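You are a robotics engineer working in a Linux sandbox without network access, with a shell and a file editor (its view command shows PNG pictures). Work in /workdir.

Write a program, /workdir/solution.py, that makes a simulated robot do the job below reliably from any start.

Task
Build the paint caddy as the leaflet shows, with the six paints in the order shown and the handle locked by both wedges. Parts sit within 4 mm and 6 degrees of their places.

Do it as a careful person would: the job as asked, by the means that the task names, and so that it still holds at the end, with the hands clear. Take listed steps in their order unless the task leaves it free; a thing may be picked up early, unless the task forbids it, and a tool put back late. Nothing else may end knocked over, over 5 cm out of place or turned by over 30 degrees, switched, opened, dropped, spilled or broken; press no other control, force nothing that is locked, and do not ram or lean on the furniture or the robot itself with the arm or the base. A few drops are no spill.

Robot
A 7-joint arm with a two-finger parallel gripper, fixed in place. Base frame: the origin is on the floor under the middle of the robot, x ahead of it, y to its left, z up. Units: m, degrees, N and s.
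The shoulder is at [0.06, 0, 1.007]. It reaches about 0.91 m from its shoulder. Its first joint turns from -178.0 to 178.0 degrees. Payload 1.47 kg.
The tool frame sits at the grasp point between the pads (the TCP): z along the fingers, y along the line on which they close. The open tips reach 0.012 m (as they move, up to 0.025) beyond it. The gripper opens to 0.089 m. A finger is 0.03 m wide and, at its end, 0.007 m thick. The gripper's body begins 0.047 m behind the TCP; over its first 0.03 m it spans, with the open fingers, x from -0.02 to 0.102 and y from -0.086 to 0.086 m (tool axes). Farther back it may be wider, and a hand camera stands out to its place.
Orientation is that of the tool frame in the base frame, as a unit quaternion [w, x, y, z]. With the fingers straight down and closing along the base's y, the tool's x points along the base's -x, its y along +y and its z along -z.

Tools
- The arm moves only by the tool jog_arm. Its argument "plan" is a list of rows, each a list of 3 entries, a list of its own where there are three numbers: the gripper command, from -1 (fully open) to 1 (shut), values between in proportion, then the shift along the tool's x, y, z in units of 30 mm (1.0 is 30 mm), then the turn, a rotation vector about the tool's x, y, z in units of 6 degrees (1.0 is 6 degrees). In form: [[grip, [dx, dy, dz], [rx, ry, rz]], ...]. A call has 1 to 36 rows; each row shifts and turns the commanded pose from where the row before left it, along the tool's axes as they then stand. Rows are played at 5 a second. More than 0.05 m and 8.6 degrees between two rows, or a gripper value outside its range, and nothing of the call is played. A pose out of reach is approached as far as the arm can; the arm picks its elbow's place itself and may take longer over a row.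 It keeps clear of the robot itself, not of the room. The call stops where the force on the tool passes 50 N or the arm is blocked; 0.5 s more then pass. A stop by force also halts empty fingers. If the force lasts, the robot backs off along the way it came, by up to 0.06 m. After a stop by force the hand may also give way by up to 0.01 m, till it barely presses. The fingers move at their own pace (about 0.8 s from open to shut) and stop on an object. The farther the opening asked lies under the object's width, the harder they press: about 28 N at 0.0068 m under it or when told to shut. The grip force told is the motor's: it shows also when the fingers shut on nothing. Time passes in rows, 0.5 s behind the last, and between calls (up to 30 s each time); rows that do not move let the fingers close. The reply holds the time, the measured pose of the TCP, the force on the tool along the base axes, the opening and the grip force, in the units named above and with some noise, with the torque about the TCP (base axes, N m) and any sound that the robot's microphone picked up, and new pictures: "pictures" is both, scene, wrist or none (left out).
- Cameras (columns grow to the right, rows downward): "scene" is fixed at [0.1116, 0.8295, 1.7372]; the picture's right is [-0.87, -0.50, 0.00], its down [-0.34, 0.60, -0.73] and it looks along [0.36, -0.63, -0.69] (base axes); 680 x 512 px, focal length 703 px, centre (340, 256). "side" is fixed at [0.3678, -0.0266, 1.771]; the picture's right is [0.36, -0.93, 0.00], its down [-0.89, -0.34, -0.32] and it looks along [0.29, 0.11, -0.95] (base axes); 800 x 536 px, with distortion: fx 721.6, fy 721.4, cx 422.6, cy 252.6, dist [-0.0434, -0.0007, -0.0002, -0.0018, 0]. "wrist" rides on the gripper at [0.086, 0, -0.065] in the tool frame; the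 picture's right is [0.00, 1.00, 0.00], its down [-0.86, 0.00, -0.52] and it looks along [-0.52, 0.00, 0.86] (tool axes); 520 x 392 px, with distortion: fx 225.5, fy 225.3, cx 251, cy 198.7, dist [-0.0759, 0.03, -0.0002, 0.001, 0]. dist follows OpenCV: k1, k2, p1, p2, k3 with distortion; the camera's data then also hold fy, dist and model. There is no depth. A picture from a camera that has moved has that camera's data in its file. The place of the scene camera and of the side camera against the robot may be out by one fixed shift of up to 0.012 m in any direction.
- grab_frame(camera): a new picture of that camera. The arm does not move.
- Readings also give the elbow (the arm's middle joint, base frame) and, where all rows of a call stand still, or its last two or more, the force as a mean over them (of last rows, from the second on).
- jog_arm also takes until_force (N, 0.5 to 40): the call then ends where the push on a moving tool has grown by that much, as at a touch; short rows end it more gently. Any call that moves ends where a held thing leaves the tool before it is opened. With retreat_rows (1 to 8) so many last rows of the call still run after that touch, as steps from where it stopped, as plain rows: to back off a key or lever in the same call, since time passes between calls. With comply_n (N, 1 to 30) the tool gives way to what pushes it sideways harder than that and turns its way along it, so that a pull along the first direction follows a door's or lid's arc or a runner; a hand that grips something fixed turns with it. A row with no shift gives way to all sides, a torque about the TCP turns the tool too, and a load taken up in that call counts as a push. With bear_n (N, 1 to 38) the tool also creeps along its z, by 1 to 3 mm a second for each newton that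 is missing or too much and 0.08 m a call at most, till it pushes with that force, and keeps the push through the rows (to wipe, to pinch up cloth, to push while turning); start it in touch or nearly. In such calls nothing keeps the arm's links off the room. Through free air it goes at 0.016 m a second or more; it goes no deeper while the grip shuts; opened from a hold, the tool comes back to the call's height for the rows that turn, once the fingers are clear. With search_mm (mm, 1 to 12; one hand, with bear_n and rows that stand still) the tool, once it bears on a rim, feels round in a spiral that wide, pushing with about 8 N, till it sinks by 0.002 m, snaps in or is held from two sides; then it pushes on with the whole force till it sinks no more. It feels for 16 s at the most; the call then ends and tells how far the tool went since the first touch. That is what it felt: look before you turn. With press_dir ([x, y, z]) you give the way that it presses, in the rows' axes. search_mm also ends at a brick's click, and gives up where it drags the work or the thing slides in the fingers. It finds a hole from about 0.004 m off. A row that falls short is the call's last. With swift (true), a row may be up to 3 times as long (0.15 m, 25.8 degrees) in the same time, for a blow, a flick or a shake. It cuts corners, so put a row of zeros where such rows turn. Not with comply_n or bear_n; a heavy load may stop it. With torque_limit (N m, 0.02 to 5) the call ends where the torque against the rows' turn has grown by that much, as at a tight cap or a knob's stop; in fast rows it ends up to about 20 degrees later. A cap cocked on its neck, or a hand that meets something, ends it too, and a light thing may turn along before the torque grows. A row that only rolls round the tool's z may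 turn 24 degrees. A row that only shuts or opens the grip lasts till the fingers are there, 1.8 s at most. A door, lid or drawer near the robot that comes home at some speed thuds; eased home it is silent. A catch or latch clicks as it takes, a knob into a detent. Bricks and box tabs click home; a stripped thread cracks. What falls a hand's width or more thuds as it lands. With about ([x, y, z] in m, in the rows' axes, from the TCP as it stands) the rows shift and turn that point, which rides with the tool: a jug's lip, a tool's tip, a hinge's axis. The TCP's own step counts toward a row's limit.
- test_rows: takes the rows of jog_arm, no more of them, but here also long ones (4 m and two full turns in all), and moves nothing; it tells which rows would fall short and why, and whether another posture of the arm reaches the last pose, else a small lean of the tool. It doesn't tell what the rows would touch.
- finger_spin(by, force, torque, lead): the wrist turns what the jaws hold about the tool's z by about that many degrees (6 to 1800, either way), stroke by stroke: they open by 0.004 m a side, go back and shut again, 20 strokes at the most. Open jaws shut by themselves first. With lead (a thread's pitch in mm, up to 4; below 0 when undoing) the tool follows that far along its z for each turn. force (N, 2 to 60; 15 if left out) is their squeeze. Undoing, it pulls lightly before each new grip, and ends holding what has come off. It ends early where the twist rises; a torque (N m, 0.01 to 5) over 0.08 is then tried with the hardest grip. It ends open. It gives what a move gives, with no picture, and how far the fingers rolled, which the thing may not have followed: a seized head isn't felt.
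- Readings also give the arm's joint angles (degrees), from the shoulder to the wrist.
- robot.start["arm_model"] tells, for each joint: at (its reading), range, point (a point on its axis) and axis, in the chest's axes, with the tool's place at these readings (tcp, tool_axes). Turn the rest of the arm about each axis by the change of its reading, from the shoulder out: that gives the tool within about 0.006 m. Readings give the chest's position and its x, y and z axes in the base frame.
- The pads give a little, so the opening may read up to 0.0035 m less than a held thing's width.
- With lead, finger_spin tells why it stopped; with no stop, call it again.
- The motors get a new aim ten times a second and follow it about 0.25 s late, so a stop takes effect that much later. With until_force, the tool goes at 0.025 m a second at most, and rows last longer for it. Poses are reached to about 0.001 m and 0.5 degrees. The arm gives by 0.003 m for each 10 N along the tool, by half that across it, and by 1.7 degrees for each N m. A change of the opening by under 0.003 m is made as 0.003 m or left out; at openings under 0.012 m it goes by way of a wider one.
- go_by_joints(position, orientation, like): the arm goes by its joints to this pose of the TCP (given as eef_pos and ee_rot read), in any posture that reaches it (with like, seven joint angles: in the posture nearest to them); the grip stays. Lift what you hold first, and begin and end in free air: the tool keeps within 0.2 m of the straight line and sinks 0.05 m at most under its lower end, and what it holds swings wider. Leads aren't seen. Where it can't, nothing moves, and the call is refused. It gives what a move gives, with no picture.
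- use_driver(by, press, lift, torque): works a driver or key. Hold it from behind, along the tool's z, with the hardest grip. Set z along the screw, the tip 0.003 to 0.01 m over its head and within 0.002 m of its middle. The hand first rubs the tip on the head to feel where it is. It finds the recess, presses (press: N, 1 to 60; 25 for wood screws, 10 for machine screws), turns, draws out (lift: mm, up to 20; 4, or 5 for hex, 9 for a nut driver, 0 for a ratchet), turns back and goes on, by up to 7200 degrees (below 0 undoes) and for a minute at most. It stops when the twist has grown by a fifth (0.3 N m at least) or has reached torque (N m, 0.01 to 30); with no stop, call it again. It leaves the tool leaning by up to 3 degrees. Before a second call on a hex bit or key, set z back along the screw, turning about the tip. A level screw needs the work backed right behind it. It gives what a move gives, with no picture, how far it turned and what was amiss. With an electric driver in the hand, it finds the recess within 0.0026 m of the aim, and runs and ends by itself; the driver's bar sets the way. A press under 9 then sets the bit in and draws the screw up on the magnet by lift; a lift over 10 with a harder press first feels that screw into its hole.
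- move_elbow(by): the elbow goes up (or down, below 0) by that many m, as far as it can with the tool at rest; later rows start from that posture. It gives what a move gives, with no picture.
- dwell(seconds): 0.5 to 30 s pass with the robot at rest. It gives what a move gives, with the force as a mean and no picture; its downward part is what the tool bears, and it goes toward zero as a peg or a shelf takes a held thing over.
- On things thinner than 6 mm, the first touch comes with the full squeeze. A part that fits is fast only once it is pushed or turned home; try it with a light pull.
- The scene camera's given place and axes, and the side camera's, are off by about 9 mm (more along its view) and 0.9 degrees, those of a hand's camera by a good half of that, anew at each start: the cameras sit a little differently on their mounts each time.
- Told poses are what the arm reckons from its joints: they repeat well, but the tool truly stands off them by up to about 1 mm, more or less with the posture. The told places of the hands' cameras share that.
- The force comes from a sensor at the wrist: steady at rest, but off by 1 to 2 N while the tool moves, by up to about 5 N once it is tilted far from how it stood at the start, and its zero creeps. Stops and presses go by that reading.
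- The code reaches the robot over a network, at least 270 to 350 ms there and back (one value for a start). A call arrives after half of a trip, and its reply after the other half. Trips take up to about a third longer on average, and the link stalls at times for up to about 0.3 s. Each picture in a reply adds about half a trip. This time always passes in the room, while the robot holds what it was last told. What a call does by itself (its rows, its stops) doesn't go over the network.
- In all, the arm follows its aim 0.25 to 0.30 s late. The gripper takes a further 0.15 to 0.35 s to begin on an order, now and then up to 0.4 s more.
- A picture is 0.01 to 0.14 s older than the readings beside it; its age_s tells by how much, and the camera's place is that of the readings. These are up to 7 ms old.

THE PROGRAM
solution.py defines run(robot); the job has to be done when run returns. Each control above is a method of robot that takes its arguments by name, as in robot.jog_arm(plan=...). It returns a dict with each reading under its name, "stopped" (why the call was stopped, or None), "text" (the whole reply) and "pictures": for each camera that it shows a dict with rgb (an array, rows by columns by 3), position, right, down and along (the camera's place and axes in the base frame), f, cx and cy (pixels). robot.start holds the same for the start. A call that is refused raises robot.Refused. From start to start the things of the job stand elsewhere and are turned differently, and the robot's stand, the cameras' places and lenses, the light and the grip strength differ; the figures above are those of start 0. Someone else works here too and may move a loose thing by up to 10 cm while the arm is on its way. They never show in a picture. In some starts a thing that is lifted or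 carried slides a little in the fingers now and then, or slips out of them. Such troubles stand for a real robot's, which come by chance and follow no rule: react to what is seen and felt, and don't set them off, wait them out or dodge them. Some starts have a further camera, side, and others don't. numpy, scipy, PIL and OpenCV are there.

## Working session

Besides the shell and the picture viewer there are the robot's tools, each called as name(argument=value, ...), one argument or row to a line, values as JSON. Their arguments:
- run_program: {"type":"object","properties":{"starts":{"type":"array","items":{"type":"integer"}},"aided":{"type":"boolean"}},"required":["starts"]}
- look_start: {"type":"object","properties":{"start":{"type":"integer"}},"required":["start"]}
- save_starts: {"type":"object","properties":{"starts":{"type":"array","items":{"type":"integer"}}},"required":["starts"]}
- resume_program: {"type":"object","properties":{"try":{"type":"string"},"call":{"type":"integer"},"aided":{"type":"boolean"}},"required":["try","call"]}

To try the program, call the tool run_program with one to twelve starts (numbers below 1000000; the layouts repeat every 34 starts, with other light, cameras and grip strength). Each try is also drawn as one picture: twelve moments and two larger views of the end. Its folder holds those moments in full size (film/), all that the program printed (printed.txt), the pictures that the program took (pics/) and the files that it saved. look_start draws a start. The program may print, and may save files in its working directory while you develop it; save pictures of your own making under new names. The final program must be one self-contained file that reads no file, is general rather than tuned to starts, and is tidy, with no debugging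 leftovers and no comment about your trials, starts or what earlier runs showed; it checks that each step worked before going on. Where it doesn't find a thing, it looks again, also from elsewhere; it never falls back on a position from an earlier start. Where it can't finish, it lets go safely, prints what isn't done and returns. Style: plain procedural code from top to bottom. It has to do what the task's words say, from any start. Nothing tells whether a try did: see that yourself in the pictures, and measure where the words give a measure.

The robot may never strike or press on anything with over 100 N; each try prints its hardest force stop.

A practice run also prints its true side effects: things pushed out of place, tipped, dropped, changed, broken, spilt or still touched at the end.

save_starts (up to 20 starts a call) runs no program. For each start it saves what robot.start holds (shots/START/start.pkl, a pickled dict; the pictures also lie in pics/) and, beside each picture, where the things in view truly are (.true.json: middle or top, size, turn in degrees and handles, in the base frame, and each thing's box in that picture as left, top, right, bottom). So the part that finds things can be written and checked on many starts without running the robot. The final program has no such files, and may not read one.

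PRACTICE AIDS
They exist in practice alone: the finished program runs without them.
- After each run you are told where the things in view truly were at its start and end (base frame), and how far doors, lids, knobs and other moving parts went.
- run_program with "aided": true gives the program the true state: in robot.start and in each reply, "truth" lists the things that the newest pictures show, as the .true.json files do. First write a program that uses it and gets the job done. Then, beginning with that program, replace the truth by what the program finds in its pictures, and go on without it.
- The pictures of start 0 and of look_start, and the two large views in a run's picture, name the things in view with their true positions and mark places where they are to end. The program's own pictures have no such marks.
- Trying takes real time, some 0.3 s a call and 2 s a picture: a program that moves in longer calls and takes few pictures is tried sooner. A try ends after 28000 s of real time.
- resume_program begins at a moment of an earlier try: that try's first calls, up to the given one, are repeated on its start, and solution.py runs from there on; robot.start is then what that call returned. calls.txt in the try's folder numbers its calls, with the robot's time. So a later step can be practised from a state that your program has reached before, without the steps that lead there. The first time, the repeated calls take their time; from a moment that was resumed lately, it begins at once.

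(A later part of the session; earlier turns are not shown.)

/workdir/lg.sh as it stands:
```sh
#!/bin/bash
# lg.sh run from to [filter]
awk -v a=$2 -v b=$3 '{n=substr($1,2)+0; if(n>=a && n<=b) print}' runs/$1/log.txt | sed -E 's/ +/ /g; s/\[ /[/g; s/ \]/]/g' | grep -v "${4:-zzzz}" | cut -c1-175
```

```bash
cd /workdir && ./lg.sh 030_start3 395 545 'fit \(work\|base\)' | cut -c1-170 | head -130
```

```text
#396 t1065 shut 6.0 27.0 [0.2, 0.0, -0.7]
#396 t1065 ROUTE 0s 33 [-135 290 45 1] [-129 265 45 1] [-108 244 19 0] [-84 220 19 0] [-75 196 19 0] [-66 172 19 0] [-45 148 81 0] [-24 124 157 0] [0 100 191 0] [0 100 19
#398 t1085 move ok [0.77 99.02 189.92 0.12 0. -0.01] err [0.48 0.96 1.08 0.12 -0. 0.01] F [0.3, 0.2, -0.4] [-0.05, 0.06, 0.01]
#399 t1086 HELD truth-est [-2.21 -0.01 -0.38] yaw -90.0 tilt 0 est [0.14 -0.02 0.]
#399 t1086 hold [-0.05 -0.1 -0. -0.01 -0. -0.02] sup 0.69 slid 0.1 turned 0.0 
#399 t1086 fit deck [-0.18 0.57 0.24 -0. 0. -0.13] sup 0.86 [0.04 0.26 60.27 -0. 0. -0.14]
#399 t1086 fit handle [-0.4 0. -0.08 0. -0. 0.1] sup 0.66 [-0.27 0.53 149.75 0. 0. 0.01]
#399 t1086 fit handle [-0.23 0.13 -0.36 0. 0. 0.02] sup 0.70 [-0.5 0.66 149.39 0. 0. 0.03]
#400 t1088 move ok [-0.84 99.83 186.72 0.11 0. 0.15] err [-0.28 0.26 0.29 0.11 -0. -0.15] F [0.3, 0.3, -0.6] [-0.06, 0.06, 0.02]
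#401 t1089 HELD truth-est [-1.77 -0.81 -0.78] yaw -90.0 tilt 0 est [0.14 -0.04 0.17]
#401 t1089 hold [-0.06 0.05 -0. -0.03 -0. -0.02] sup 0.69 slid 0.1 turned 0.1 
#401 t1089 fit deck [-0.02 0.01 0.36 -0. 0. 0.05] sup 0.88 [0.41 0.39 60.18 -0. 0. 0.05]
#401 t1089 fit handle [-0.08 0. -0.26 0. 0. -0.02] sup 0.71 [-0.58 0.66 149.59 0. 0. 0.01]
#401 t1089 fit handle [-0.03 -0.06 -0.3 0. 0. 0.] sup 0.68 [-0.61 0.6 149.29 0. 0. 0.01]
#402 t1092 move ok [-0.48 100.07 176.64 0.09 0. 0.16] err [0.14 -0.07 0.36 0.09 -0. -0.16] F [0.0, 0.3, -0.9] [-0.05, 0.02, 0.01]
#403 t1098 move ok [-0.38 100.07 153.04 0.09 0. 0.16] err [0.24 -0.07 -0.04 0.09 -0. -0.16] F [0.7, 0.1, -0.4] [-0.03, 0.12, 0.02]
#404 t1100 move ok [-0.29 100.17 142.14 0.09 0. 0.16] err [0.34 -0.17 -0.14 0.09 -0. -0.16] F [0.4, 0.1, -0.5] [-0.03, 0.07, 0.01]
#405 t1103 move STOP [0.41 99.95 137.84 -0.03 0. -0.19] err [1.04 -0.08 -0. -0.03 -0. 0.19] F [0.2, 0.2, 0.2] [-0.09, 0.07, 0.01]
#409 t1109 truth caddy handle [-1.17 1.52 156.31] -90.0 0
#409 t1109 truth handle wedge [-1.56 100.52 165.33] -90.0 0
#409 t1109 fit deck [-0.08 0.05 0.28 -0. 0. -0.04] sup 0.95 [0.21 0.45 60.13 -0. 0. 0.]
#409 t1109 fit handle [-0.5 -0. -0.13 0. -0. 0.06] sup 0.70 [-1.1 0.6 149.79 -0. 0. 0.07]
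#409 t1109 fit handle [-0.12 0.1 -0.04 -0. -0. 0.03] sup 0.67 [-1.22 0.7 149.76 -0. 0. 0.09]
#409 t1109 fit left wedge [-0.53 0.28 0.06 -0.03 -0.11 0.35] sup 0.80 [0.13 100.41 137.98 -0.03 -0.11 0.17]
#409 t1109 fit left wedge [-0.15 0.05 -0.01 -0. -0. 0.53] sup 0.80 [-0.02 100.46 137.92 -0. 0. 0.7]
#409 t1109 --- step
#409 t1109 ===== right wedge
#409 t1109 --- step
#409 t1109 TAKE right wedge tool [0. 0. 64.5 180. 0. 0.] w 6 24 slack 0.0 att [-0. -0. -0.14]
#413 t1118 fit right wedge [0.05 0.16 -0.03 -0. -0. 0.08] sup 0.85 [-135.84 215.06 1.89 -0. 0. 0.18]
#413 t1118 fit right wedge [0.76 0.18 -0.04 -0. -0. -1.38] sup 0.85 [-135.84 215.11 1.88 -0. 0. 0.72]
#415 t1123 move ok [-135.7 215.36 65.43 0.01 0. 0.01] err [0.15 -0.3 0.96 0.01 -0. 0.17] F [0.4, 0.1, -0.7] [-0.03, 0.06, 0.02]
#416 t1124 fit right wedge [0.95 -0.09 -0. -0. -0. 0.49] sup 0.83 [-134.89 214.97 1.92 -0. 0. 0.67]
#416 t1124 fit right wedge [0.26 -0.1 0.01 -0. -0. -1.38] sup 0.83 [-134.88 214.98 1.93 -0. 0. 0.8]
#418 t1127 shut 6.0 27.4 [0.4, 0.2, -0.5]
#418 t1127 ROUTE 0s 66 [-134 215 45 1] [-140 171 19 0] [-140 123 19 0] [-140 75 29 0] [-130 27 19 0] [-130 -21 19 0] [-100 -69 57 0] [-52 -102 71 0] [-4 -102 191 0] [-1 -
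#421 t1154 move ok [-22.38 -102.59 179.67 0.01 0. 0.24] err [-0.33 0.89 1.09 0.01 -0. -0.24] F [0.5, 0.3, -0.7] [-0.05, 0.09, 0.01]
#421 t1154 INJECT [-22.38 -102.59 179.67 0.01 0. 0.24]
#422 t1156 SOUND thud
#422 t1156 move ok [-4.59 -102.43 253.37 0.01 0. 0.24] err [0.07 0.77 1.33 0.01 -0. -0.24] F [0.7, 0.6, -0.9] [-0.1, 0.12, 0.01]
#422 t1156 NOTE right wedge: injected drop
#422 t1156 --- step
#425 t1161 truth handle wedge [-66.45 -113.54 3.37] -168.0 90
#435 t1180 fit deck [0.4 -0.69 0.05 0. -0. 0.11] sup 0.88 [0.86 -0.07 59.97 -0. 0. 0.12]
#435 t1180 fit handle [0.96 -0. 0.7 -0. 0. -0.1] sup 0.82 [-0.26 0.7 150.74 0. 0. -0.01]
#435 t1180 fit handle [0.04 0.38 0.16 0. -0. -0.05] sup 0.82 [-0.22 1.08 150.91 0. 0. -0.05]
#435 t1180 SPOT right wedge True 22s sup 0.81
#435 t1180 SETTLED mid [-66.75 -113.67 3.38] rot [69.49 -67.78 -68.31] slant 89 height None
#435 t1180 --- step
#435 t1180 TAKE right wedge tool [-0. 23.83 53.62 110.4 110.4 -29.58] w 22 38 slack 0.0 att [1.4 -59.41 1.5]
#439 t1203 fit right wedge [0.36 0.43 0.04 1.21 -0.23 0.63] sup 0.81 [-39.79 -113.3 3.54 69.83 -69.12 -67.45]
#441 t1208 move ok [-93.28 -114.29 26.22 0.08 -60.51 1.67] err [-0.3 0.05 0.61 0.08 -0.13 -0.03] F [0.6, 0.1, -0.4] [-0.03, 0.03, 0.0]
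#442 t1209 fit right wedge [-0.26 -0.47 -0.04 -0.96 0.48 1.01] sup 0.77 [-39.76 -113.04 3.07 68.6 -68.56 -66.81]
#444 t1212 shut 21.9 27.6 [0.7, 0.1, -0.5]
#445 t1215 move ok [-47.57 -112.72 12.66 68.61 -68.52 -66.74] err [0.12 -0.38 0.85 0.04 0.21 -0.06] F [0.4, -0.2, -0.6] [-0.02, 0.0, 0.02]
#445 t1215 PUT right wedge [-135.68 214.81 2.05 -0. 0. -179.93] att [29.78 -0.03 -90.06]
#445 t1215 ROUTE 1s 63 [-48 -113 25 -67] [-84 -108 21 -164] [-102 -67 21 -164] [-102 -25 21 -164] [-102 17 21 -164] [-102 59 21 -164] [-115 98 19 -180] [-136 140 19 -180]
#448 t1240 move ok [-136.36 215.1 44.53 0.27 0.07 -179.84] err [0.04 0.8 0.59 0.1 -0.05 -0.17] F [0.3, 0.1, -0.4] [0.01, 0.06, 0.03]
#449 t1241 HELD truth-est [-0. 1.11 1.3] yaw 89.0 tilt 0 est [0.37 -0. -179.87]
#449 t1241 hold [-0.48 -0.02 -0. -0.01 -0. 0.] sup 0.45 slid 0.5 turned 0.0 
#450 t1245 move ok [-135.41 214.91 28.16 0.26 -0.17 -179.93] err [0.24 -0.12 0.83 0.14 0.11 -0.08] F [0.5, 0.0, -0.4] [0.02, 0.07, 0.04]
#451 t1248 move STOP [-136.61 214.71 15.16 0.26 -0.17 -179.93] err [-0.03 1.08 -0.04 0.14 0.11 -0.08] F [0.3, 0.0, -0.5] [0.01, 0.1, 0.06]
#452 t1250 move STOP [-136.71 214.61 14.56 0.26 -0.17 -179.93] err [0.06 1.18 -0.09 0.14 0.11 -0.08] F [-0.2, -0.4, -0.1] [0.04, 0.07, 0.04]
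#454 t1254 --- step
#454 t1254 TAKE right wedge tool [0. 0. 64.5 180. 0. 0.] w 6 24 slack 0.0 att [-0.01 -0. 0.04]
#460 t1266 fit right wedge [-1.53 -0.3 -0.03 -0. -0. 1.65] sup 0.67 [-137.21 214.51 2.02 0. 0. 1.71]
#460 t1266 fit right wedge [0.63 0.39 -0.03 -0. -0. 0.02] sup 0.66 [-137.16 214.52 2.01 0. 0. 2.09]
#462 t1271 move ok [-137.06 214.34 66.03 0.24 0. 1.75] err [0.14 0.17 0.48 0.24 0. -0.04] F [0.1, -0.2, -0.3] [0.02, 0.02, 0.02]
#463 t1272 fit right wedge [0.95 -0.22 0.02 -0. -0. -0.92] sup 0.78 [-136.26 214.32 2.06 0. 0. 0.79]
#463 t1272 fit right wedge [0.29 -0.2 0.03 -0. -0. -0.93] sup 0.78 [-136.21 214.32 2.07 0. 0. 0.78]
#465 t1275 shut 6.0 27.6 [0.0, -0.4, -0.5]
#465 t1275 ROUTE 0s 83 [-136 214 45 1] [-141 153 19 1] [-141 93 19 1] [-141 33 19 1] [-141 -27 19 1] [-141 -87 29 1] [-129 -147 19 1] [-72 -150 19 0] [-12 -110 182 0] [0 
#468 t1307 move ok [-1.6 -98.33 190.5 -0.11 0.11 0.03] err [-1.15 -0.25 0.5 -0.11 -0.11 -0.03] F [0.2, 0.3, -0.2] [-0.06, 0.04, 0.01]
#469 t1308 HELD truth-est [-0.82 -0.58 -0.46] yaw 90.0 tilt 1 est [-0.12 0.16 -0.04]
#469 t1308 hold [0.12 -0.24 0. 0. -0. -0.02] sup 0.64 slid 0.3 turned 0.0 
#469 t1308 fit deck [1.38 -2.41 -0.06 -0. 0. 0.49] sup 0.54 [2.07 -2.65 59.98 0. 0. 0.5]
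#469 t1308 fit handle [0.08 0. -0.05 -0. 0. -0.15] sup 0.23 [-0.15 1.08 150. 0. 0. -0.2]
#469 t1308 fit handle [0.22 0.05 -0.06 -0. 0. -0.16] sup 0.32 [0.14 18.63 149.93 0. 0. -0.36]
#469 t1308 NOTE right wedge: the handle has slid in its windows
#469 t1308 ===== handle
#469 t1308 --- step
#469 t1308 PUT right wedge [-135.13 218.73 2.05 0. 0. -0.58] att [-0.01 0.46 0.01]
#469 t1308 ROUTE 0s 95 [-4 -96 193 -1] [-4 -161 83 -1] [-64 -163 19 -1] [-130 -132 19 -1] [-147 -78 29 -1] [-146 -12 19 -1] [-146 54 19 -1] [-145 117 19 -1] [-135 183 19 
#470 t1313 move STOP [-4.1 -110.55 162. -0.1 0.11 -0.7] err [-0.59 0.15 0.09 -0.05 -0.03 0.06] F [0.3, 0.1, 0.2] [-0.06, 0.1, 0.02]
#471 t1314 move ok [-4.63 -110.45 173.4 -0.1 0.23 -0.7] err [-0.39 -0.1 0.6 -0. -0.11 -0.] F [0.3, 0.3, -0.6] [-0.05, 0.07, 0.01]
#472 t1316 HELD truth-est [-1.33 -0.64 0.14] yaw 90.0 tilt 0 est [-0.11 0.17 -0.64]
#472 t1316 hold [-0.01 -0.19 -0. -0.01 -0. -0.02] sup 0.76 slid 0.4 turned 0.0 
#472 t1316 PUT right wedge [-135.13 218.73 2.05 0. -0. 179.42] att [-0.02 -0.46 179.99]
#472 t1316 ROUTE 1s 103 [-4 -110 143 -1] [-13 -169 19 22] [-85 -169 19 22] [-124 -165 19 146] [-108 -103 19 179] [-108 -31 19 179] [-107 41 19 179] [-124 114 19 179] [-13
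#473 t1319 move STOP [-3.91 -110.37 161.9 -0.12 0.11 -0.56] err [0.35 0.1 -0.26 0. 0.03 -0.08] F [0.1, 0.6, 0.7] [-0.08, 0.04, 0.01]
#474 t1321 move ok [-4.32 -110.57 173.9 -0.12 0.11 -0.68] err [-0.4 0.2 0. 0. -0. 0.11] F [0.3, 0.3, -0.5] [-0.06, 0.07, 0.0]
#475 t1322 HELD truth-est [-1.42 0.15 -0.26] yaw 90.0 tilt 0 est [-0.12 0.17 -0.62]
#475 t1322 hold [-0.04 -0.03 -0. -0.03 -0. -0.02] sup 0.83 slid 0.5 turned 0.1 
#476 t1324 move STOP [-3.98 -110.57 161.8 -0.15 0.23 -0.65] err [0.3 0.1 -0.18 0. -0.09 0.09] F [0.2, 0.5, 0.3] [-0.06, 0.07, 0.02]
#477 t1326 --- step
#477 t1326 TAKE handle tool [0. 0. 19. 127.28 -127.28 -0.] w 18 36 slack 0.0 att [-0.01 -0. -89.75]
#478 t1328 SOUND thud
#483 t1336 truth handle wedge [-5.14 -149.63 3.17] 50.0 90
#483 t1336 fit handle [-2.11 -0. -0.02 -0. -0. 0.65] sup 0.17 [-1.97 18.64 150.03 0. 0. 0.29]
#483 t1336 fit handle [-1.43 -0. 0.03 -0. 0. 0.96] sup 0.37 [-3.4 18.63 150.06 0. 0. 1.25]
#483 t1336 fit handle [0.33 -0. 0.07 0. 0. -0.29] sup 0.81 [-4.35 26.38 150.12 0. 0. -0.65]
#483 t1336 fit handle [0.11 -0.11 0.05 0. 0. -0.12] sup 0.80 [-4.21 28.26 150.17 0. 0. -0.77]
#485 t1342 move ok [-4.53 28.75 168.2 0.01 0.01 -90.94] err [-0.48 0.33 0.97 -0. -0.01 0.16] F [0.1, 0.0, -0.4] [-0.02, 0.04, 0.01]
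#486 t1343 fit handle [0.04 0. 0.15 0. 0. 0.04] sup 0.81 [-4.17 28.26 150.19 0. 0. -0.73]
#486 t1343 fit handle [0.01 0. 0.09 0. 0. -0.] sup 0.81 [-4.16 28.26 150.28 0. 0. -0.73]
#486 t1343 fit handle [0.03 0. 0.13 0. 0. 0.03] sup 0.83 [-4.26 21.26 150.18 0. 0. -0.74]
#486 t1343 fit handle [0. 0. 0.09 0. 0. -0.] sup 0.83 [-4.25 21.26 150.27 0. 0. -0.74]
#488 t1347 shut 18.0 27.9 [0.4, 0.1, -0.5]
#489 t1349 move STOP [-3.38 24.26 150.78 0. 0. -0.77] err [-0.02 -0.3 0.27 -0. -0.01 0.13] F [0.2, 1.2, -0.6] [-0.1, 0.07, 0.03]
#490 t1350 HELD truth-est [24.9 0.68 -0.48] yaw -90.0 tilt 0 est [-0.1 -0.01 -0.89]
#490 t1350 hold [-0.01 -0.29 0.61 -0.01 0. 0.04] sup 0.77 slid 0.7 turned 0.0 
#490 t1350 fit deck [-3.68 0.43 -0.17 -0. -0. -0.62] sup 0.90 [-3.5 0.18 59.87 0. 0. -0.76]
#491 t1353 move STOP [0.23 24. 149.96 -0. 0.01 0.04] err [-0.09 -0.11 0.3 -0.01 -0.05 0.] F [-0.2, 0.7, -0.5] [-0.06, 0.08, 0.05]
#492 t1354 truth handle wedge [-1.17 98.47 165.2] -90.0 0
#492 t1354 hold [-0. 0.02 -0. -0. 0. 0.] sup 0.74 slid 0.7 turned 0.0 
#492 t1354 fit deck [0.04 -0.53 -0.14 0. -0. 0.04] sup 0.95 [0.32 -0.21 59.89 -0. 0. 0.13]
#493 t1357 move STOP [-0.15 24.25 149.6 -0. 0.01 -0.03] err [-0.04 0.34 0.41 -0. -0.08 -0.04] F [-0.5, 0.8, -0.6] [-0.06, 0.05, 0.06]
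#494 t1358 hold [-0. -0.01 -0. -0. 0. 0.01] sup 0.64 slid 0.7 turned 0.1 
#494 t1358 fit deck [-0.45 -0.15 -0.26 0. -0. 0.06] sup 0.94 [-0.12 0.1 59.71 -0. 0. 0.13]
#495 t1361 move STOP [0.34 24.35 149.93 -0. 0.01 -0.11] err [-0.26 0.07 -0.04 0.02 -0.08 -0.04] F [0.1, 1.1, -0.4] [-0.03, 0.09, 0.03]
#496 t1362 hold [0. -0.09 -0. -0. 0. 0.07] sup 0.79 slid 0.7 turned 0.1 
#496 t1362 fit deck [0.03 0.14 -0.32 0. -0. 0.01] sup 0.94 [0.25 0.32 59.79 0. 0. 0.07]
#496 t1362 NOTE handle: it jams in the windows
#496 t1362 --- step
#496 t1362 PUT handle [-138.15 2.7 10.1 -0. 0. 0.17] att [0. -0.02 -89.83]
#496 t1362 ROUTE 0s 25 [0 24 211 0] [-18 24 211 0] [-36 24 187 0] [-54 24 128 0] [-72 24 86 0] [-90 24 71 0] [-108 24 63 0] [-123 18 29 0] [-138 3 29 0] [-138 3 29 0]
#497 t1364 move STOP [-0.12 24.85 150.23 0.24 -0.06 0.16] err [-0.53 0.64 0.88 0.11 -0.27 -0.32] F [0.2, 1.0, -0.7] [-0.08, 0.02, 0.08]
#498 t1366 move ok [-0.49 24.33 161.23 0.48 -0.14 0.32] err [0.6 0.4 1. 0.08 -0.24 -0.16] F [0.0, 0.1, -9.3] [0.18, 0.02, 0.01]
#499 t1368 truth caddy side [-47.37 1.96 46.25] -89.0 0
#499 t1368 truth caddy side [47.63 3.18 47.25] -89.0 0
```

```bash
cd /workdir && cat dv2.py | head -40; python dv2.py 1.5 2 030_start3:399 030_start3:469 030_start3:469n 030_start3:483 2>&1 | tail -3
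```

```text
import sys
from dv import *
s=float(sys.argv[1]); ims=[]
for a in sys.argv[3:]:
    r,c=a.split(':'); R=Run(r); c=min(R.calls,key=lambda k:abs(k-int(c.rstrip('n'))))
    ims.append(draw(R.view(c),things=[] if a.endswith('n') else None,s=s))
tile(ims,int(sys.argv[2]))
```

```bash
cd /workdir && cat src/b_see.py
```

```text
# ---------------------------------------------------------------- seeing

PADS = pose(z=15)    # where the pads bear on a part, in the tool frame

# How far off the six numbers of a part's pose may be. For a held part they are in the tool's axes.
STANDING = (5, 5, 0.4, 1e-3, 1e-3, 3)
FALLEN = (5, 5, 5, 5, 5, 5)
HELD = (0.5, 0.5, 0.02, 0.2, 0.02, 0.3)
SLID = (0.3, 0.5, 2, 0.2, 0.02, 0.3)
TURNED = (0.3, 0.5, 2, 0.2, 2, 0.3)


def camera(view):
    return view.tool @ arm.lens


def pose_in(view, thing):
    """Where the thing is in this view; a held thing rides with the tool."""
    return thing.pose if thing.hold is None else view.tool @ thing.hold


def pivot_of(thing):
    """The frame, within the thing, in which the steps of a fit are taken."""
    return np.eye(4) if thing.hold is None else inv(thing.hold) @ PADS


def pixels(view, local):
    """Projects points that are given in the camera's frame."""
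    depth = np.maximum(local[..., 2], 1.0)
    x, y = local[..., 0] / depth, local[..., 1] / depth
    r = np.minimum(x * x + y * y, 4.0)
    k1, k2, p1, p2, k3 = view.dist
    gain = 1 + r * (k1 + r * (k2 + r * k3))
    bent = np.stack([x * gain + 2 * p1 * x * y + p2 * (r + 2 * x * x),
                     y * gain + 2 * p2 * x * y + p1 * (r + 2 * y * y)], axis=-1)
    return bent * view.focal + view.centre


def sample(view, places):
    """The colours at a two-dimensional array of pixel places."""
    return cv2.remap(view.image, places.astype(np.float32), None, cv2.INTER_LINEAR,
                     borderMode=cv2.BORDER_REPLICATE)


def fingertip(gap):
    """How far the finger tips reach beyond the TCP."""
    return np.interp(gap, [0, 30, 52, 66, 89], [25, 24.2, 22.2, 19.3, 12])


def hand_boxes(gap, rim=0.0):
    """Finger tips, pads, links and knuckles, then palm, wrist, side box, camera and its stalk."""
    tip, half = fingertip(gap), gap / 2
    steps = ((8, tip - 14, tip), (14, tip - 45, tip - 9), (18, -40, tip - 39), (27, -45, tip - 47),
             (39, -70, -30), (np.interp(gap, [25, 89], [53, 44]), -85, -35))
    boxes = [[(-15.5, half, back), (15.5, half + out, front)] for out, back, front in steps]
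    boxes += [[(-30, 0, -150), (30, 50, -47)], [(-42, 0, -280), (42, 42, -150)],
              [(-58, 0, -116), (-30, 20, -79)], [(70, 0, -92), (103, 20, -61)],
              [(30, 0, -135), (90, 8, -85)]]
    boxes = np.array(boxes) + [[-rim], [rim]]
    return np.array([np.sort(box * [1, s, 1], axis=0) for box in boxes for s in (-1, 1)])


def shaded(eye, points, frame, boxes):
    """Which points the boxes, given in that frame, hide from the eye."""
    points = apply(inv(frame), points)[:, None]
    rays = apply(inv(frame), eye) - points + 1e-9
    a, b = (boxes[:, 0] + 0.1 - points) / rays, (boxes[:, 1] - 0.1 - points) / rays
    enter, leave = np.minimum(a, b).max(axis=2), np.maximum(a, b).min(axis=2)
    return ((leave > np.maximum(enter, 0)) & (enter < 1)).any(axis=1)


def in_sight(view, points, skip=None, things=THINGS):
    """Which points lie in the picture, hidden neither by the hand nor by a known thing."""
    local = apply(inv(camera(view)), points)
    places = pixels(view, local)
    size = np.array(view.image.shape[1::-1])
    seen = (local[:, 2] > 20) & (places > 5).all(axis=1) & (places < size - 6).all(axis=1)
    eye = camera(view)[:3, 3]
    seen[seen] = ~shaded(eye, points[seen], view.tool, hand_boxes(view.gap, 1.2)[:14])
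    for thing in things:
        if thing.pose is not None and not thing.lost and thing is not skip:
            seen[seen] = ~shaded(eye, points[seen], pose_in(view, thing), thing.shape.boxes)
    return seen


def edges_from(form, eye):
    """A shape's edges as seen from there. A bottle shows its flanks and the near side of its ends."""
    if form is not PAINT:
        return form.edges
    azimuth, distance = np.arctan2(eye[1], eye[0]), np.hypot(eye[0], eye[1])
    lines = [form.edges] if eye[2] > 115 else []
    if distance < 45:
        return np.vstack(lines + [np.zeros((0, 6))])
    for end in [ring(0, 0, 1, 16.5, 32)] + ([] if lines else [ring(0, 0, 100, 12.75)]):
        lines.append(end[end[:, :2] @ eye[:2] > 6 * distance])
    for radius, low, high in ((17, 5, 64), (12.75, 82, 97)):
        for sign in (-1, 1):
            angle = azimuth + sign * np.arccos(radius / distance)
            lines.append(upright(radius * np.cos(angle), radius * np.sin(angle), low, high))
    return np.vstack(lines)


def is_long(thing):
    return thing.shape is PANEL or thing.shape is HANDLE


def visible_edges(view, thing):
    """The thing's edge points that this view should show, in the thing's frame."""
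    frame = pose_in(view, thing)
    eye = apply(inv(frame), camera(view)[:3, 3])
    edges = edges_from(thing.shape, eye)
    if is_long(thing):    # an end that is seen from along the part misleads
        rays = edges[:, :3] - eye
        edges = edges[(np.abs(edges[:, 4]) > 0.5) | (np.abs(rays[:, 1]) < 0.8 * norm(rays, axis=1))]
    skip = thing if thing.shape is PAINT else None
    return edges[in_sight(view, apply(frame, edges[:, :3]), skip)]


def hue_gap(hue, colour):
    return abs((hue - COLOURS[colour][0] + 180) % 360 - 180)


def tinted(image, colour, cast=0.0):
    """Which pixels have that colour, in a light that shifts its hue by `cast`."""
    hue, saturation, brightness = cv2.split(cv2.cvtColor(image / 255, cv2.COLOR_RGB2HSV))
    if colour == 'black':
        return brightness < 0.35
    _, spread, palest = COLOURS[colour]
    return (hue_gap(hue - cast, colour) < spread) & (saturation > palest) & (brightness > 0.12)


def match_edges(view, thing, radius):
    """Looks across each edge of the thing for the picture's edge, within so many pixels.

    Gives the misses in pixels, their slopes against a step of the thing and against a step of
    the camera, and the number of points that were tried."""
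    edges = visible_edges(view, thing)
    frame = inv(camera(view)) @ pose_in(view, thing)
    local = apply(frame, edges[:, :3])
    place = pixels(view, local)
    along = pixels(view, local + edges[:, 3:] @ frame[:3, :3].T) - place
    keep = norm(along, axis=1) > 0.15
    if not keep.any():
        return np.zeros(0), np.zeros((0, 6)), np.zeros((0, 6)), 0
    edges, local, place, along = edges[keep], local[keep], place[keep], along[keep]
    along /= norm(along, axis=1)[:, None]
    across = along[:, ::-1] * [-1, 1]
    steps = np.arange(-radius - 1, radius + 1.01, 0.5)
    line = place[:, None] + steps[:, None] * across[:, None]
    profile = sum(sample(view, line + shift * along[:, None]) for shift in (-1, 0, 1)) / 3
    rise = norm(profile[:, 2:] - profile[:, :-2], axis=2)
    left, middle, right = rise[:, :-2], rise[:, 1:-1], rise[:, 2:]
    peaks = ((middle >= left) & (middle > right) & (middle > 7)) * np.sqrt(middle)
    peaks *= np.exp(-(steps[2:-2] / radius) ** 2)
    if thing.colour in ('pink', 'black'):
        peaks *= maximum_filter1d(tinted(profile, thing.colour), 9)[:, 2:-2]
    best = np.arange(len(edges)), peaks.argmax(axis=1)
    bend = np.minimum(left[best] - 2 * middle[best] + right[best], -1e-6)
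    miss = steps[2:-2][best[1]] + 0.25 * (left[best] - right[best]) / bend
    slope = np.stack([((pixels(view, local + 0.01 * axis) - place) * across).sum(axis=1) / 0.01
                      for axis in np.eye(3)], axis=1)
    pivot = frame @ pivot_of(thing)
    own = slope @ pivot[:3, :3]
    by_thing = np.c_[own, np.radians(np.cross(apply(inv(pivot), local), own))]
    by_camera = -np.c_[slope, np.radians(np.cross(local, slope))]
    found = peaks[best] > 0
    return miss[found], by_thing[found], by_camera[found], len(edges)


def fit(things, views, spread=STANDING, radii=(3, 2, 1.5, 1.5), lens_spread=(1e-6,) * 6):
    """Moves the things, and the camera if asked, until their edges lie on those in the views.

    spread: how far each of the six numbers of a pose is expected to be off."""
    stiffness = np.r_[np.tile(spread, len(things)), lens_spread] ** -2.0
    drift = np.zeros(len(stiffness))
    for radius in radii:
        misses, slopes = [], []
        for index, thing in enumerate(things):
            for view in views:
                miss, by_thing, by_camera, _ = match_edges(view, thing, radius)
                slope = np.zeros((len(miss), len(stiffness)))
                slope[:, 6 * index:6 * index + 6], slope[:, -6:] = by_thing, by_camera
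                misses.append(miss)
                slopes.append(slope)
        miss, slope = np.concatenate(misses), np.vstack(slopes)
        step = np.zeros(len(stiffness))
        for _ in range(6):
            weight = 1.5 / (1 + ((miss - slope @ step) / (radius / 4)) ** 2)
            step = np.linalg.solve(slope.T @ (weight[:, None] * slope) + np.diag(stiffness),
                                   slope.T @ (weight * miss) - stiffness * drift)
        drift += step
        for thing, change in zip(things, step.reshape(-1, 6)):
            if thing.hold is None:
                thing.pose = thing.pose @ pose(*change)
            else:
                thing.hold = PADS @ pose(*change) @ inv(PADS) @ thing.hold
        arm.lens = arm.lens @ pose(*step[-6:])


def shift(thing, step):
    """Moves the thing's pose, or its hold, by a step in its own frame."""
    if thing.hold is None:
        thing.pose = thing.pose @ step
    else:
        thing.hold = thing.hold @ step


def dark_outline(view, steps):
    """For each step of the handle along itself: over how many mm the picture is dark where the
    handle would be, and bright where it would not."""
    frame, eye = pose_in(view, handle), camera(view)[:3, 3]
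    probes = apply(frame, [(x, y, 6) for x in (-6.5, 6.5) for y in np.r_[-140:-86, 87:141]])
    probes = probes[in_sight(view, probes, handle)]
    if not len(probes):
        return 0
    dark = tinted(sample(view, pixels(view, apply(inv(camera(view)), probes))[None]), 'black')[0]
    return np.array([(shaded(eye, 2 * probes - eye, frame @ pose(y=step), HANDLE.boxes) == dark).sum() / 2
                     for step in steps])


def find_ends(thing, views):
    """Shifts a long part along itself if its ends show clearly better there."""
    along = inv(pivot_of(thing))[:3, 1]
    steps = np.arange(-50, 51) / 2 if thing is handle else np.arange(-24, 25) / 2
    scores = -0.1 * np.abs(steps) - 7 * (steps != 0)
    if thing is handle:
        scores += sum(dark_outline(view, steps) for view in views)
    for index, step in enumerate(steps):
        shift(thing, pose(y=step))
        for view in views:
            miss, by_thing, _, tried = match_edges(view, thing, 2)
            worth = 0.5 + np.abs(by_thing[:, :3] @ along).clip(0, 1.6)
            scores[index] += np.exp(-miss ** 2) @ worth - tried / 2
        shift(thing, pose(y=-step))
    shift(thing, pose(y=steps[scores.argmax()]))


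def measure(thing, views, spread=STANDING):
    """Fits a thing that stands level at its known height over the board."""
    thing.pose = standing(thing.pose, thing.height)
    if is_long(thing):
        fit([thing], views, (spread[0], 1e-3, *spread[2:]))
        find_ends(thing, views)
        spread = (spread[0], 0.5, *spread[2:])
    fit([thing], views, spread)


def standing(place, height):
    """The pose, set level at a height over the board."""
    x, y, _, _, _, turn = between(board.pose, place)
    return board.pose @ pose(x, y, height, rz=turn)


def support(thing, views):
    """The share of the thing's visible edge points that the views show."""
    matches = [match_edges(view, thing, 1.5) for view in views]
    hits = sum((np.abs(match[0]) < 0.9).sum() for match in matches)
    return hits / max(sum(match[3] for match in matches), 12)


def colour_of(thing, views):
    """Hue, saturation and brightness of the thing's faces, or None if none is in sight."""
    colours = []
    for view in views:
        points = apply(pose_in(view, thing), thing.shape.face)
        points = points[in_sight(view, points, thing)]
        if len(points):
            colours.extend(sample(view, pixels(view, apply(inv(camera(view)), points))[None])[0])
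    if not colours:
        return None
    hsv = cv2.cvtColor(np.array([colours], np.float32) / 255, cv2.COLOR_RGB2HSV)[0]
    weight = hsv[:, 1] ** 3 * np.where(hsv[:, 2] > 0.97, 0.2, 1.0)
    hue = np.degrees(np.angle(weight @ np.exp(1j * np.radians(hsv[:, 0]))))
    return hue % 360, np.percentile(hsv[:, 1], 70), np.median(hsv[:, 2])


def has_its_colour(thing, views):
    colour = colour_of(thing, views)
    if colour is None:
        return False
    hue, saturation, brightness = colour
    if thing.colour == 'black':
        return brightness < 0.45
    if thing.colour == 'white':
        return saturation < 0.3 and brightness > 0.5
    if thing.shape is PAINT:
        nearest = min(paints, key=lambda paint: hue_gap(hue, paint.colour))
        return saturation > 0.3 and nearest is thing
    return brightness > 0.3 and hue_gap(hue, thing.colour) < 38


def edge_field(view, xs, ys, z):
    """The picture's edges laid on the plane at height z, as twice their angle on the unit circle."""
    grid = np.stack(np.broadcast_arrays(xs[None, :], ys[:, None], z), axis=-1)
    flat = sample(view, pixels(view, apply(inv(camera(view)), grid)))
    seen = in_sight(view, grid[::3, ::3].reshape(-1, 3), things=())
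    seen = seen.reshape(grid[::3, ::3].shape[:2]).repeat(3, 0).repeat(3, 1)[:len(ys), :len(xs)]
    rise = (cv2.Sobel(flat, -1, 1, 0) + 1j * cv2.Sobel(flat, -1, 0, 1)) / 8
    return seen * (rise ** 2).sum(axis=2) / ((np.abs(rise) ** 2).sum(axis=2) + 60)


def candidates(form, views, guess, reach, turns=(0,), cell=1.0, count=1, lowest=0):
    """The poses, shifted from the guess by up to `reach` and turned about the upright, at which
    the shape's level edges fit the views best. Gives pairs of score and pose."""
    edges = np.c_[form.edges[:, :3] @ guess[:3, :3].T, form.edges[:, 3:] @ guess[:3, :3].T]
    edges = edges[(np.abs(edges[:, 5]) < 0.3) & (edges[:, 2] >= lowest)]
    heights = np.round(edges[:, 2])
    margin = int(norm(edges[:, :2], axis=1).max() / cell) + 2
    nx, ny = (np.broadcast_to(reach, 2) / cell).astype(int)
    xs = guess[0, 3] + cell * np.arange(-nx - margin, nx + margin + 1)
    ys = guess[1, 3] + cell * np.arange(-ny - margin, ny + margin + 1)
    fields = {z: sum(edge_field(view, xs, ys, guess[2, 3] + z) for view in views)
              for z in set(heights)}
    scores = np.zeros((len(turns), 2 * ny + 1, 2 * nx + 1))
    for score, turn in zip(scores, turns):
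        spin = np.exp(1j * np.radians(turn))
        for (x, y, _, dx, dy, _), z in zip(edges, heights):
            place = (x + 1j * y) * spin / cell
            i, j = margin + round(place.imag), margin + round(place.real)
            facing = -np.conj((dx + 1j * dy) * spin) ** 2
            score += (fields[z][i:i + 2 * ny + 1, j:j + 2 * nx + 1] * facing).real
    found = []
    for _ in range(count):
        k, i, j = np.unravel_index(scores.argmax(), scores.shape)
        new = pose(rz=turns[k]) @ guess
        new[:3, 3] = guess[:3, 3] + [(j - nx) * cell, (i - ny) * cell, 0]
        found.append((scores[k, i, j] / len(edges) / len(views), new))
        near = int(12 / cell)
        scores[:, max(i - near, 0):i + near + 1, max(j - near, 0):j + near + 1] = -np.inf
    return found
```

View /workdir/pics/a.png

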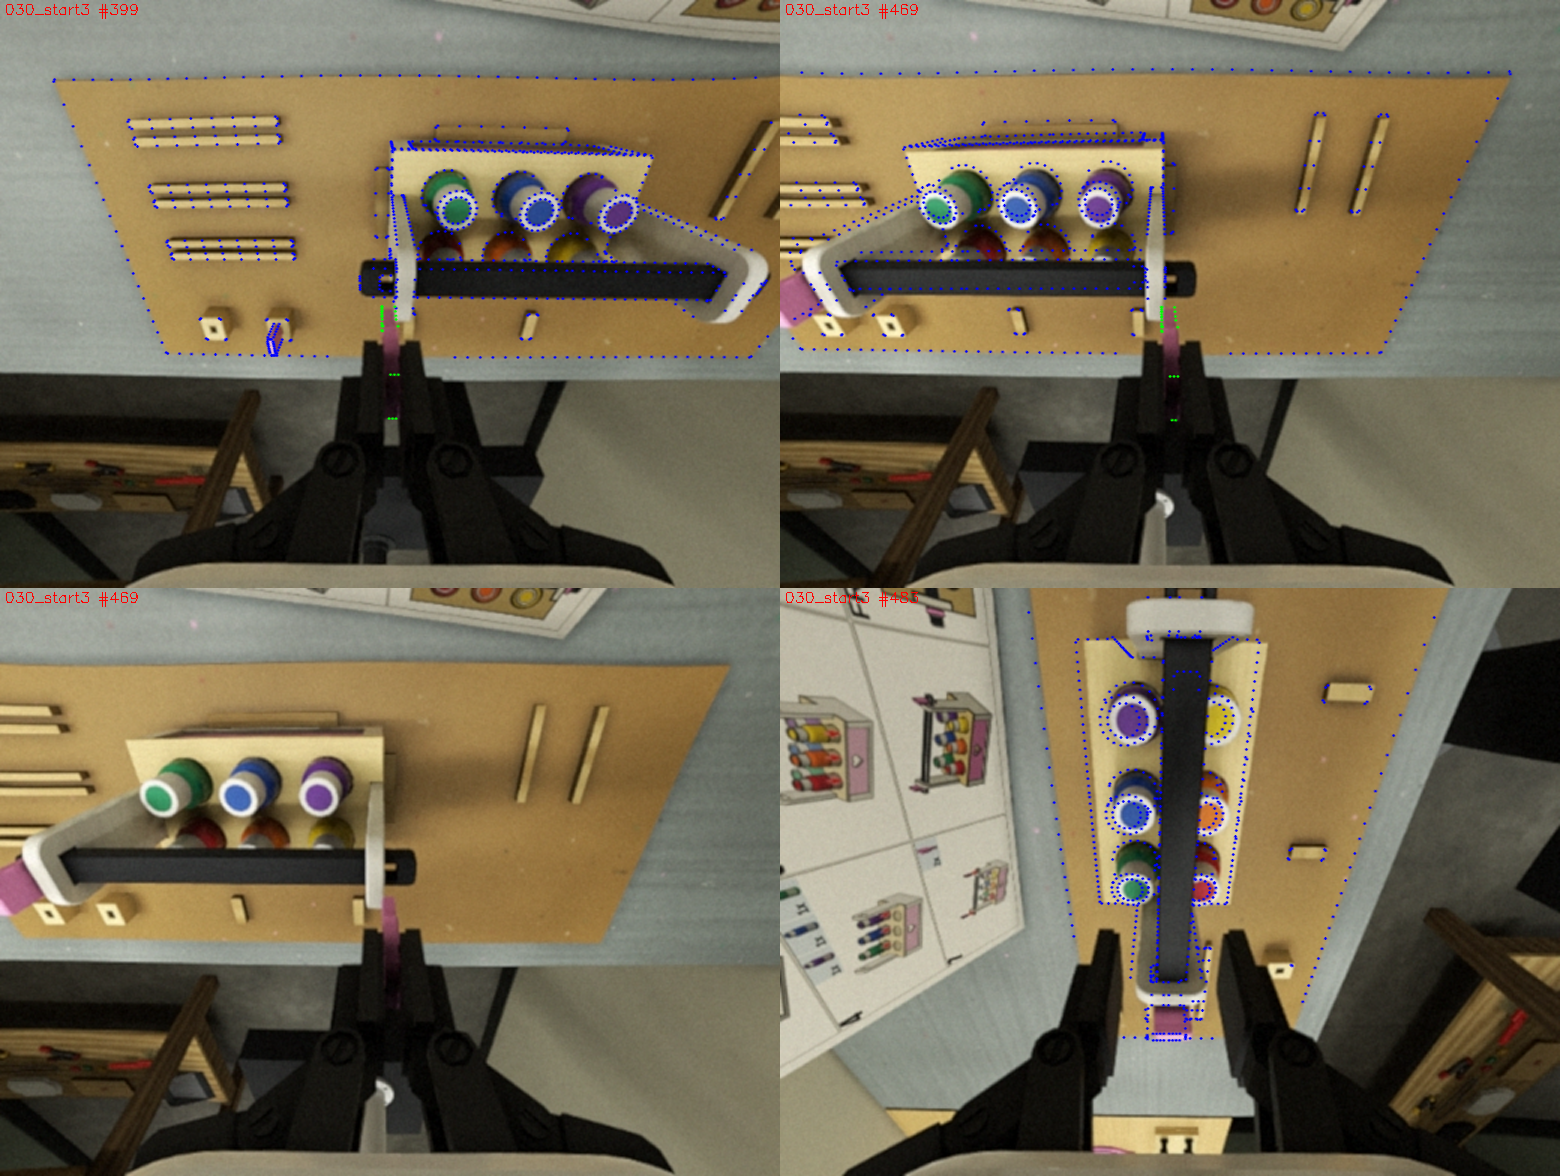

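```bash
cd /workdir && cat src/d_find.py
```

```text
# ---------------------------------------------------------------- finding a thing that lies anyhow

def clues(view, colour, cast):
    """Numbers for each pixel: nine whose quadratic form tells how well a direction in space fits
    the edge there, the edge's strength, whether the pixel has that colour, and a one."""
    image = cv2.GaussianBlur(view.image, (0, 0), 1.0)
    down, right = np.gradient(image, axis=(0, 1))
    v, u = np.indices(image.shape[:2])
    x, y = ((np.dstack([u, v]) - view.centre) / view.focal).transpose(2, 0, 1)[..., None]
    normal = np.stack([right, down, -right * x - down * y], axis=-1) @ camera(view)[:3, :3].T
    tensor = (normal.swapaxes(2, 3) @ normal).reshape(*u.shape, 9)
    strength = tensor[..., ::4].sum(axis=2, keepdims=True)
    edge = np.dstack([strength * np.eye(3).ravel() - 4 * tensor, strength]) / (strength + 60)
    return np.dstack([edge, tinted(view.image, colour, cast), np.ones(u.shape)]).astype(np.float32)


def evidence(thing, views, ticks):
    """The views' clues, averaged for each cell of a grid in the free space over the board."""
    grid = np.stack(np.meshgrid(*ticks, indexing='ij'), axis=-1)
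    points = grid.reshape(-1, 3)
    clear = points[:, 2] - relief()[cells_of(points)]
    free = np.flatnonzero((clear > 1.5) & (clear < max(np.ptp(thing.shape.skin) + 10, 125)))
    coarse = grid[::3, ::3, ::3]
    parent = tuple(np.array(np.unravel_index(free, grid.shape[:3])) // 3)
    places = apply(board.pose, points[free])
    total = np.zeros((len(points), 12), np.float32)
    # The wood of the parts is only a little yellower than that of the board.
    shade = colour_of(board, views) if thing.colour == 'wood' else None
    cast = 0 if shade is None else shade[0] - 36
    for view in views:
        seen = in_sight(view, apply(board.pose, coarse.reshape(-1, 3) + [0, 0, 7]))
        seen = seen.reshape(coarse.shape[:3])[parent]
        u, v = np.round(pixels(view, apply(inv(camera(view)), places[seen]))).astype(int).T
        height, width = view.image.shape[:2]
        total[free[seen]] += clues(view, thing.colour, cast)[v.clip(0, height - 1), u.clip(0, width - 1)]
    total /= np.maximum(total[:, 11:], 3)
    return points, total


def likely_poses(thing, views, x, y, count=12):
    """The poses near a place on the board that suit the evidence best, found by random search."""
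    random = np.random.default_rng(len(thing.views))
    ticks = [np.arange(x - 180, x + 180, 3), np.arange(y - 180, y + 180, 3), np.arange(-6, 200, 3)]
    sizes = [len(line) for line in ticks]
    points, field = evidence(thing, views, ticks)
    edges = edges_from(thing.shape, np.array([0, 200, 200]))
    edges = edges[random.permutation(len(edges))] - np.r_[thing.shape.middle, 0, 0, 0]
    face = random.permutation(thing.shape.face)[:12] - thing.shape.middle

    def field_at(turns, shifts, own):
        cells = np.round((own @ turns.swapaxes(1, 2) + shifts[:, None] - points[0]) / 3).astype(int)
        return field[np.ravel_multi_index(cells.transpose(2, 0, 1), sizes, mode='clip')]

    def score(turns, shifts, few):
        along = edges[:few, 3:] @ turns.swapaxes(1, 2)
        square = (along[..., :, None] * along[..., None, :]).reshape(len(turns), -1, 9)
        agreement = (field_at(turns, shifts, edges[:few, :3])[..., :9] * square).sum(axis=2)
        tint = field_at(turns, shifts, face)[..., 10].mean(axis=1)
        return (agreement.clip(0) ** 2).mean(axis=1) * (tint + (0.3 if thing.colour == 'wood' else 0.1))

    def frames(directions):
        side = np.cross(directions, random.normal(size=directions.shape))
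        side /= norm(side, axis=1, keepdims=True)
        return np.stack([directions, side, np.cross(directions, side)], axis=-1)

    # Each guess lays one of the shape's edges along an edge on which the views agree.
    strong = np.flatnonzero(field[:, 9] > 0.3)
    if not len(strong):
        return []
    values, vectors = np.linalg.eigh(field[strong, :9].reshape(-1, 3, 3).astype(float))
    weight = values[:, 2].clip(1e-3) ** 5 * (field[strong, 10] + 0.1)
    guesses = []
    for _ in range(8):
        cell = random.choice(len(strong), 10000, p=weight / weight.sum())
        edge = random.choice(edges, 10000)
        along = vectors[cell, :, 2] * random.choice([-1, 1], (10000, 1))
        turns = frames(along) @ frames(edge[:, 3:]).swapaxes(1, 2)
        shifts = points[strong[cell]] - (turns @ edge[:, :3, None])[..., 0]
        best = np.argsort(-score(turns, shifts, 40))[:60]
        guesses.append((turns[best], shifts[best]))
    turns, shifts = (np.concatenate(items) for items in zip(*guesses))
    scores, extent = score(turns, shifts, 100), np.ptp(thing.shape.skin, axis=0)
    for size in np.geomspace(12, 1, 150):
        spin = random.normal(size=shifts.shape) * size * 2 / (extent.sum() - extent)
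        step = random.normal(size=shifts.shape) * size * extent / extent.max()
        moved = (turns @ Rotation.from_rotvec(spin * random.random(shifts.shape) ** 2).as_matrix(),
                 shifts + (turns @ step[..., None])[..., 0] * random.random((len(turns), 1)) ** 2
                 + random.normal(size=shifts.shape) * 0.7)
        new = score(*moved, 100)
        better = new > scores
        turns[better], shifts[better], scores[better] = moved[0][better], moved[1][better], new[better]
    found = []
    for k in np.argsort(-scores):
        place = pose(*shifts[k])
        place[:3, :3] = turns[k]
        place = board.pose @ place @ pose(*-thing.shape.middle)
        if all(apart(other @ twin, place) > 14 for other in found for twin in thing.shape.twins):
            found.append(place)
        if len(found) == count:
            break
    return found


def spot(thing, views, x, y, least):
    """Looks in the views for a lost thing near a place on the board. Tells whether it is found."""
    last, heights, found = thing.pose, relief(), []
    guesses = likely_poses(thing, views, x, y)
    thing.lost = False
    for thing.pose in guesses:
        fit([thing], views, FALLEN, (4, 3, 3, 2, 1.5, 1.5))
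        if is_seen(thing, views, least) and headroom(heights, thing.pose, thing.shape.skin) < 6:
            shown = sum(len(visible_edges(view, thing)) for view in views)
            found.append((support(thing, views) * shown ** 0.3, thing.pose))
    thing.pose = max(found, key=lambda pair: pair[0])[1] if found else last
    thing.lost, thing.views = not found, views
    return bool(found)


def settle(thing):
    """Tells which way up a thing that was spotted lies, and whether it stands level."""
    twins = thing.shape.twins
    if thing.shape is PANEL and thing.colour == 'pink':
        probe, place, shown = thing.pose, thing.pose, -1
        thing.shape = HEART
        for thing.pose in (probe, probe @ twins[-1]):
            if support(thing, thing.views) > shown:
                place, shown = thing.pose, support(thing, thing.views)
        thing.shape, thing.pose, twins = PANEL, place, twins[:1]
    thing.pose = max((thing.pose @ twin for twin in twins), key=lambda place: place[2, 2] + place[2, 0] / 9)
    height = between(board.pose, thing.pose)[2]
    ground = height - headroom(relief(thing, 0), thing.pose, thing.shape.skin)
    rests = [0, thing.seat[2, 3], ground] if thing.rack is None else [0, thing.rack[2, 3], thing.seat[2, 3], ground]
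    rests = sorted((rest for rest in rests if abs(rest - height) < 2.5), key=lambda rest: abs(rest - height))
    thing.height = rests[0] if rests and slant(thing.pose[:3, 2]) < 3 else None
    if thing.height is not None:
        measure(thing, thing.views)


# ---------------------------------------------------------------- looking about

def overhead(tool):
    """The tool pose, at a height at which the whole hand clears everything."""
    lowest = apply(tool, hand_skin(round(arm.gap)))[:, 2].min()
    return within_reach(pose(z=board.pose[2, 3] + 228 - lowest) @ tool)


def way_up(tool):
    """Two poses that lead from this one to high over it. A hand that leans far rights itself on the way."""
    top = overhead(tool if slant(-tool[:3, 2]) < 40 else hand(*tool[:3, 3], attitude(tool)[2]))
    heights = relief()
    for height in range(0, 200, 20):
        raised = within_reach(pose(z=min(height, overhead(tool)[2, 3] - tool[2, 3])) @ tool)
        if all(headroom(heights, passed, hand_skin(88)) > 25 for passed in stations(raised, top, 20)):
            break
    return raised, top


def rise():
    """Backs off and goes up until the hand clears everything."""
    if overhead(arm.aim)[2, 3] > arm.aim[2, 3] + 15:
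        move(within_reach(arm.aim @ pose(z=-35)), step=8)
        travel(*way_up(arm.aim))


def look_from(x, y, side, lean, height=250):
    """A view from over this place on the board, with the hand leaning toward the camera's side."""
    swing_to(within_reach(board.pose @ hand(x, y, height, side) @ pose(ry=lean)))
    return look()


def look_round(x, y):
    """Views of a place on the board from all sides and from above."""
    views = [look_from(min(x - 30, 60), y, 0, 28)]
    for side in (-135, -65, 0, 65, 135):
        out = 65 * np.exp(1j * np.radians(side))
        views.append(look_from(min(x + out.real, 90), y + out.imag, side, 5))
    return views


def is_seen(thing, views, least=0.55):
    return support(thing, views) > least and has_its_colour(thing, views)


def find(thing, views, least=0.55):
    """Looks in the views for a thing close to where it was. Tells whether it is found."""
    last = thing.pose
    if thing.height is None:    # it has just been spotted; the fingers will tell if it is gone
        fit([thing], thing.views + 2 * views, FALLEN)
        return True
    measure(thing, views)
    near, score = thing.pose, support(thing, views)
    turns = (0,) if thing.shape is PAINT else (-2, 0, 2)
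    thing.pose = candidates(thing.shape, views, last, 8, turns, 0.7, lowest=5)[0][1]
    measure(thing, views)
    if support(thing, views) < score + 0.15:
        thing.pose = near
    return is_seen(thing, views, least)


def follow_board(views):
    """If the board has been moved, finds it again and moves all that is on it along."""
    before = board.pose
    if support(board, views) < 0.3:
        board.pose = candidates(BOARD, views, before, 130, range(-40, 41, 2), 3, lowest=5)[0][1]
        fit([board], views, (20, 20, 0.1, 1e-3, 1e-3, 3), (10, 7, 5, 3))
    fit([board], views, (5, 5, 0.1, 1e-3, 1e-3, 1))
    if support(board, views) < 0.3:
        board.pose = before
    for thing in THINGS[1:]:
        if thing.pose is not None:
            thing.pose = board.pose @ inv(before) @ thing.pose


def whereabouts(thing):
    """The x and y of the thing's middle on the board."""
    return apply(inv(board.pose) @ thing.pose, thing.shape.middle)[:2]


def check_neighbours(thing, views):
    """Finds the loose parts again that a thing has knocked as it fell."""
    for other in STEPS:
        if other is thing or other.done or other.lost:
            continue
        if norm(whereabouts(other) - whereabouts(thing)) < 200 and support(other, views) < 0.5:
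            other.lost = True
            if spot(other, views, *whereabouts(other), 0.63):
                settle(other)
            other.lost = False


def search(thing):
    """Looks for a lost thing: first round where it was last, then all over the board."""
    rise()
    set_gap(88)
    x, y = whereabouts(thing)
    for x, y, least in ((x, y, 0.63), (x + 25, y - 25, 0.58), (-20, -280, 0.63), (-20, 0, 0.63),
                        (-20, 280, 0.63), (x - 25, y + 25, 0.45)):
        views = look_round(x, y)
        follow_board(views)
        refit(views)
        if spot(thing, views, x, y, least):
            settle(thing)
            check_neighbours(thing, views)
            return
    raise Trouble('it is not to be seen')


def refit(views):
    """Measures the caddy afresh, as it can slide in its jig. The deck, once on, shows that best."""
    before = base.pose
    if deck.done:
        measure(deck, views)
        base.pose = deck.pose
        measure(base, views, (0.5, 0.5, 0.3, 1e-3, 1e-3, 0.15))
    else:
        measure(base, views)
    for thing in STEPS:
        if thing.done and thing is not deck:
            thing.pose = base.pose @ inv(before) @ thing.pose
    if handle.done:
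        measure(handle, views, (0.5, 2, 0.4, 1e-3, 1e-3, 0.2))


def find_kit():
    """Finds the work board with its racks from high over the table. Gives the views."""
    travel(within_reach(pose(z=200 + arm.shoulder[2] - arm.aim[2, 3]) @ arm.aim))
    low = SimpleNamespace(edges=KIT.edges[KIT.edges[:, 2] < 65])
    for middle in (50, -250, 350):
        views = []
        for y in (middle - 110, middle + 110):
            swing_to(within_reach(hand(*arm.shoulder + [390, y, 200]) @ pose(ry=30)))
            views.append(look())
        score, guess = max((candidates(low, views, pose(620, middle, z), (260, 320),
                                       range(-20, 21, 2), 4)[0] for z in range(690, 811, 10)),
                           key=lambda candidate: candidate[0])
        if score > 0.4:
            board.pose = guess
            return views
    raise Trouble('the work board is not to be seen')


def survey():
    """Finds all parts, and with them how the camera truly sits on the hand."""
    views = find_kit()
    lens_spread = (6, 6, 6, 0.6, 0.6, 0.6)
    board.shape = KIT
    for place in ((-40, 0, 0, 35, 300), (30, 0, 0, 0), (-20, 60, 90, 0), (-20, 170, 90, 35),
                  (-20, 220, 90, -20), (-20, -60, -90, 0), (-20, -170, -90, 35),
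                  (-20, -220, -90, -20)):
        views.append(look_from(*place))
        fit([board], views, (20, 20, 20, 0.001, 0.001, 3), (10, 7, 5, 3), lens_spread)
    board.shape = BOARD
    for thing in RACKED:
        thing.pose = board.pose @ thing.rack
    fit([board] + RACKED, views, (3, 3, 1, 0.02, 0.02, 1), lens_spread=lens_spread)
    if not is_seen(base, views):
        raise Trouble('the base is not to be seen in its jig')
    bottles = []
    for _, guess in candidates(PAINT, views, board.pose, (260, 480), cell=1.5, count=8):
        bottle = part('bottle', PAINT, None)
        bottle.pose = guess
        fit([bottle], views)
        if support(bottle, views) > 0.55:
            bottles.append((bottle.pose, colour_of(bottle, views)[0]))
    gaps = np.array([[hue_gap(hue, paint.colour) for _, hue in bottles] for paint in paints])
    for row, column in zip(*linear_sum_assignment(gaps)):
        if gaps[row, column] < 40:
            paints[row].pose = bottles[column][0]
    for thing in STEPS:
        if thing.pose is None:
            thing.pose, thing.lost = board.pose.copy(), True
        elif not is_seen(thing, views, 0.45):
            thing.lost = True
    for thing in STEPS:
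        if thing.lost:
            search(thing)
```

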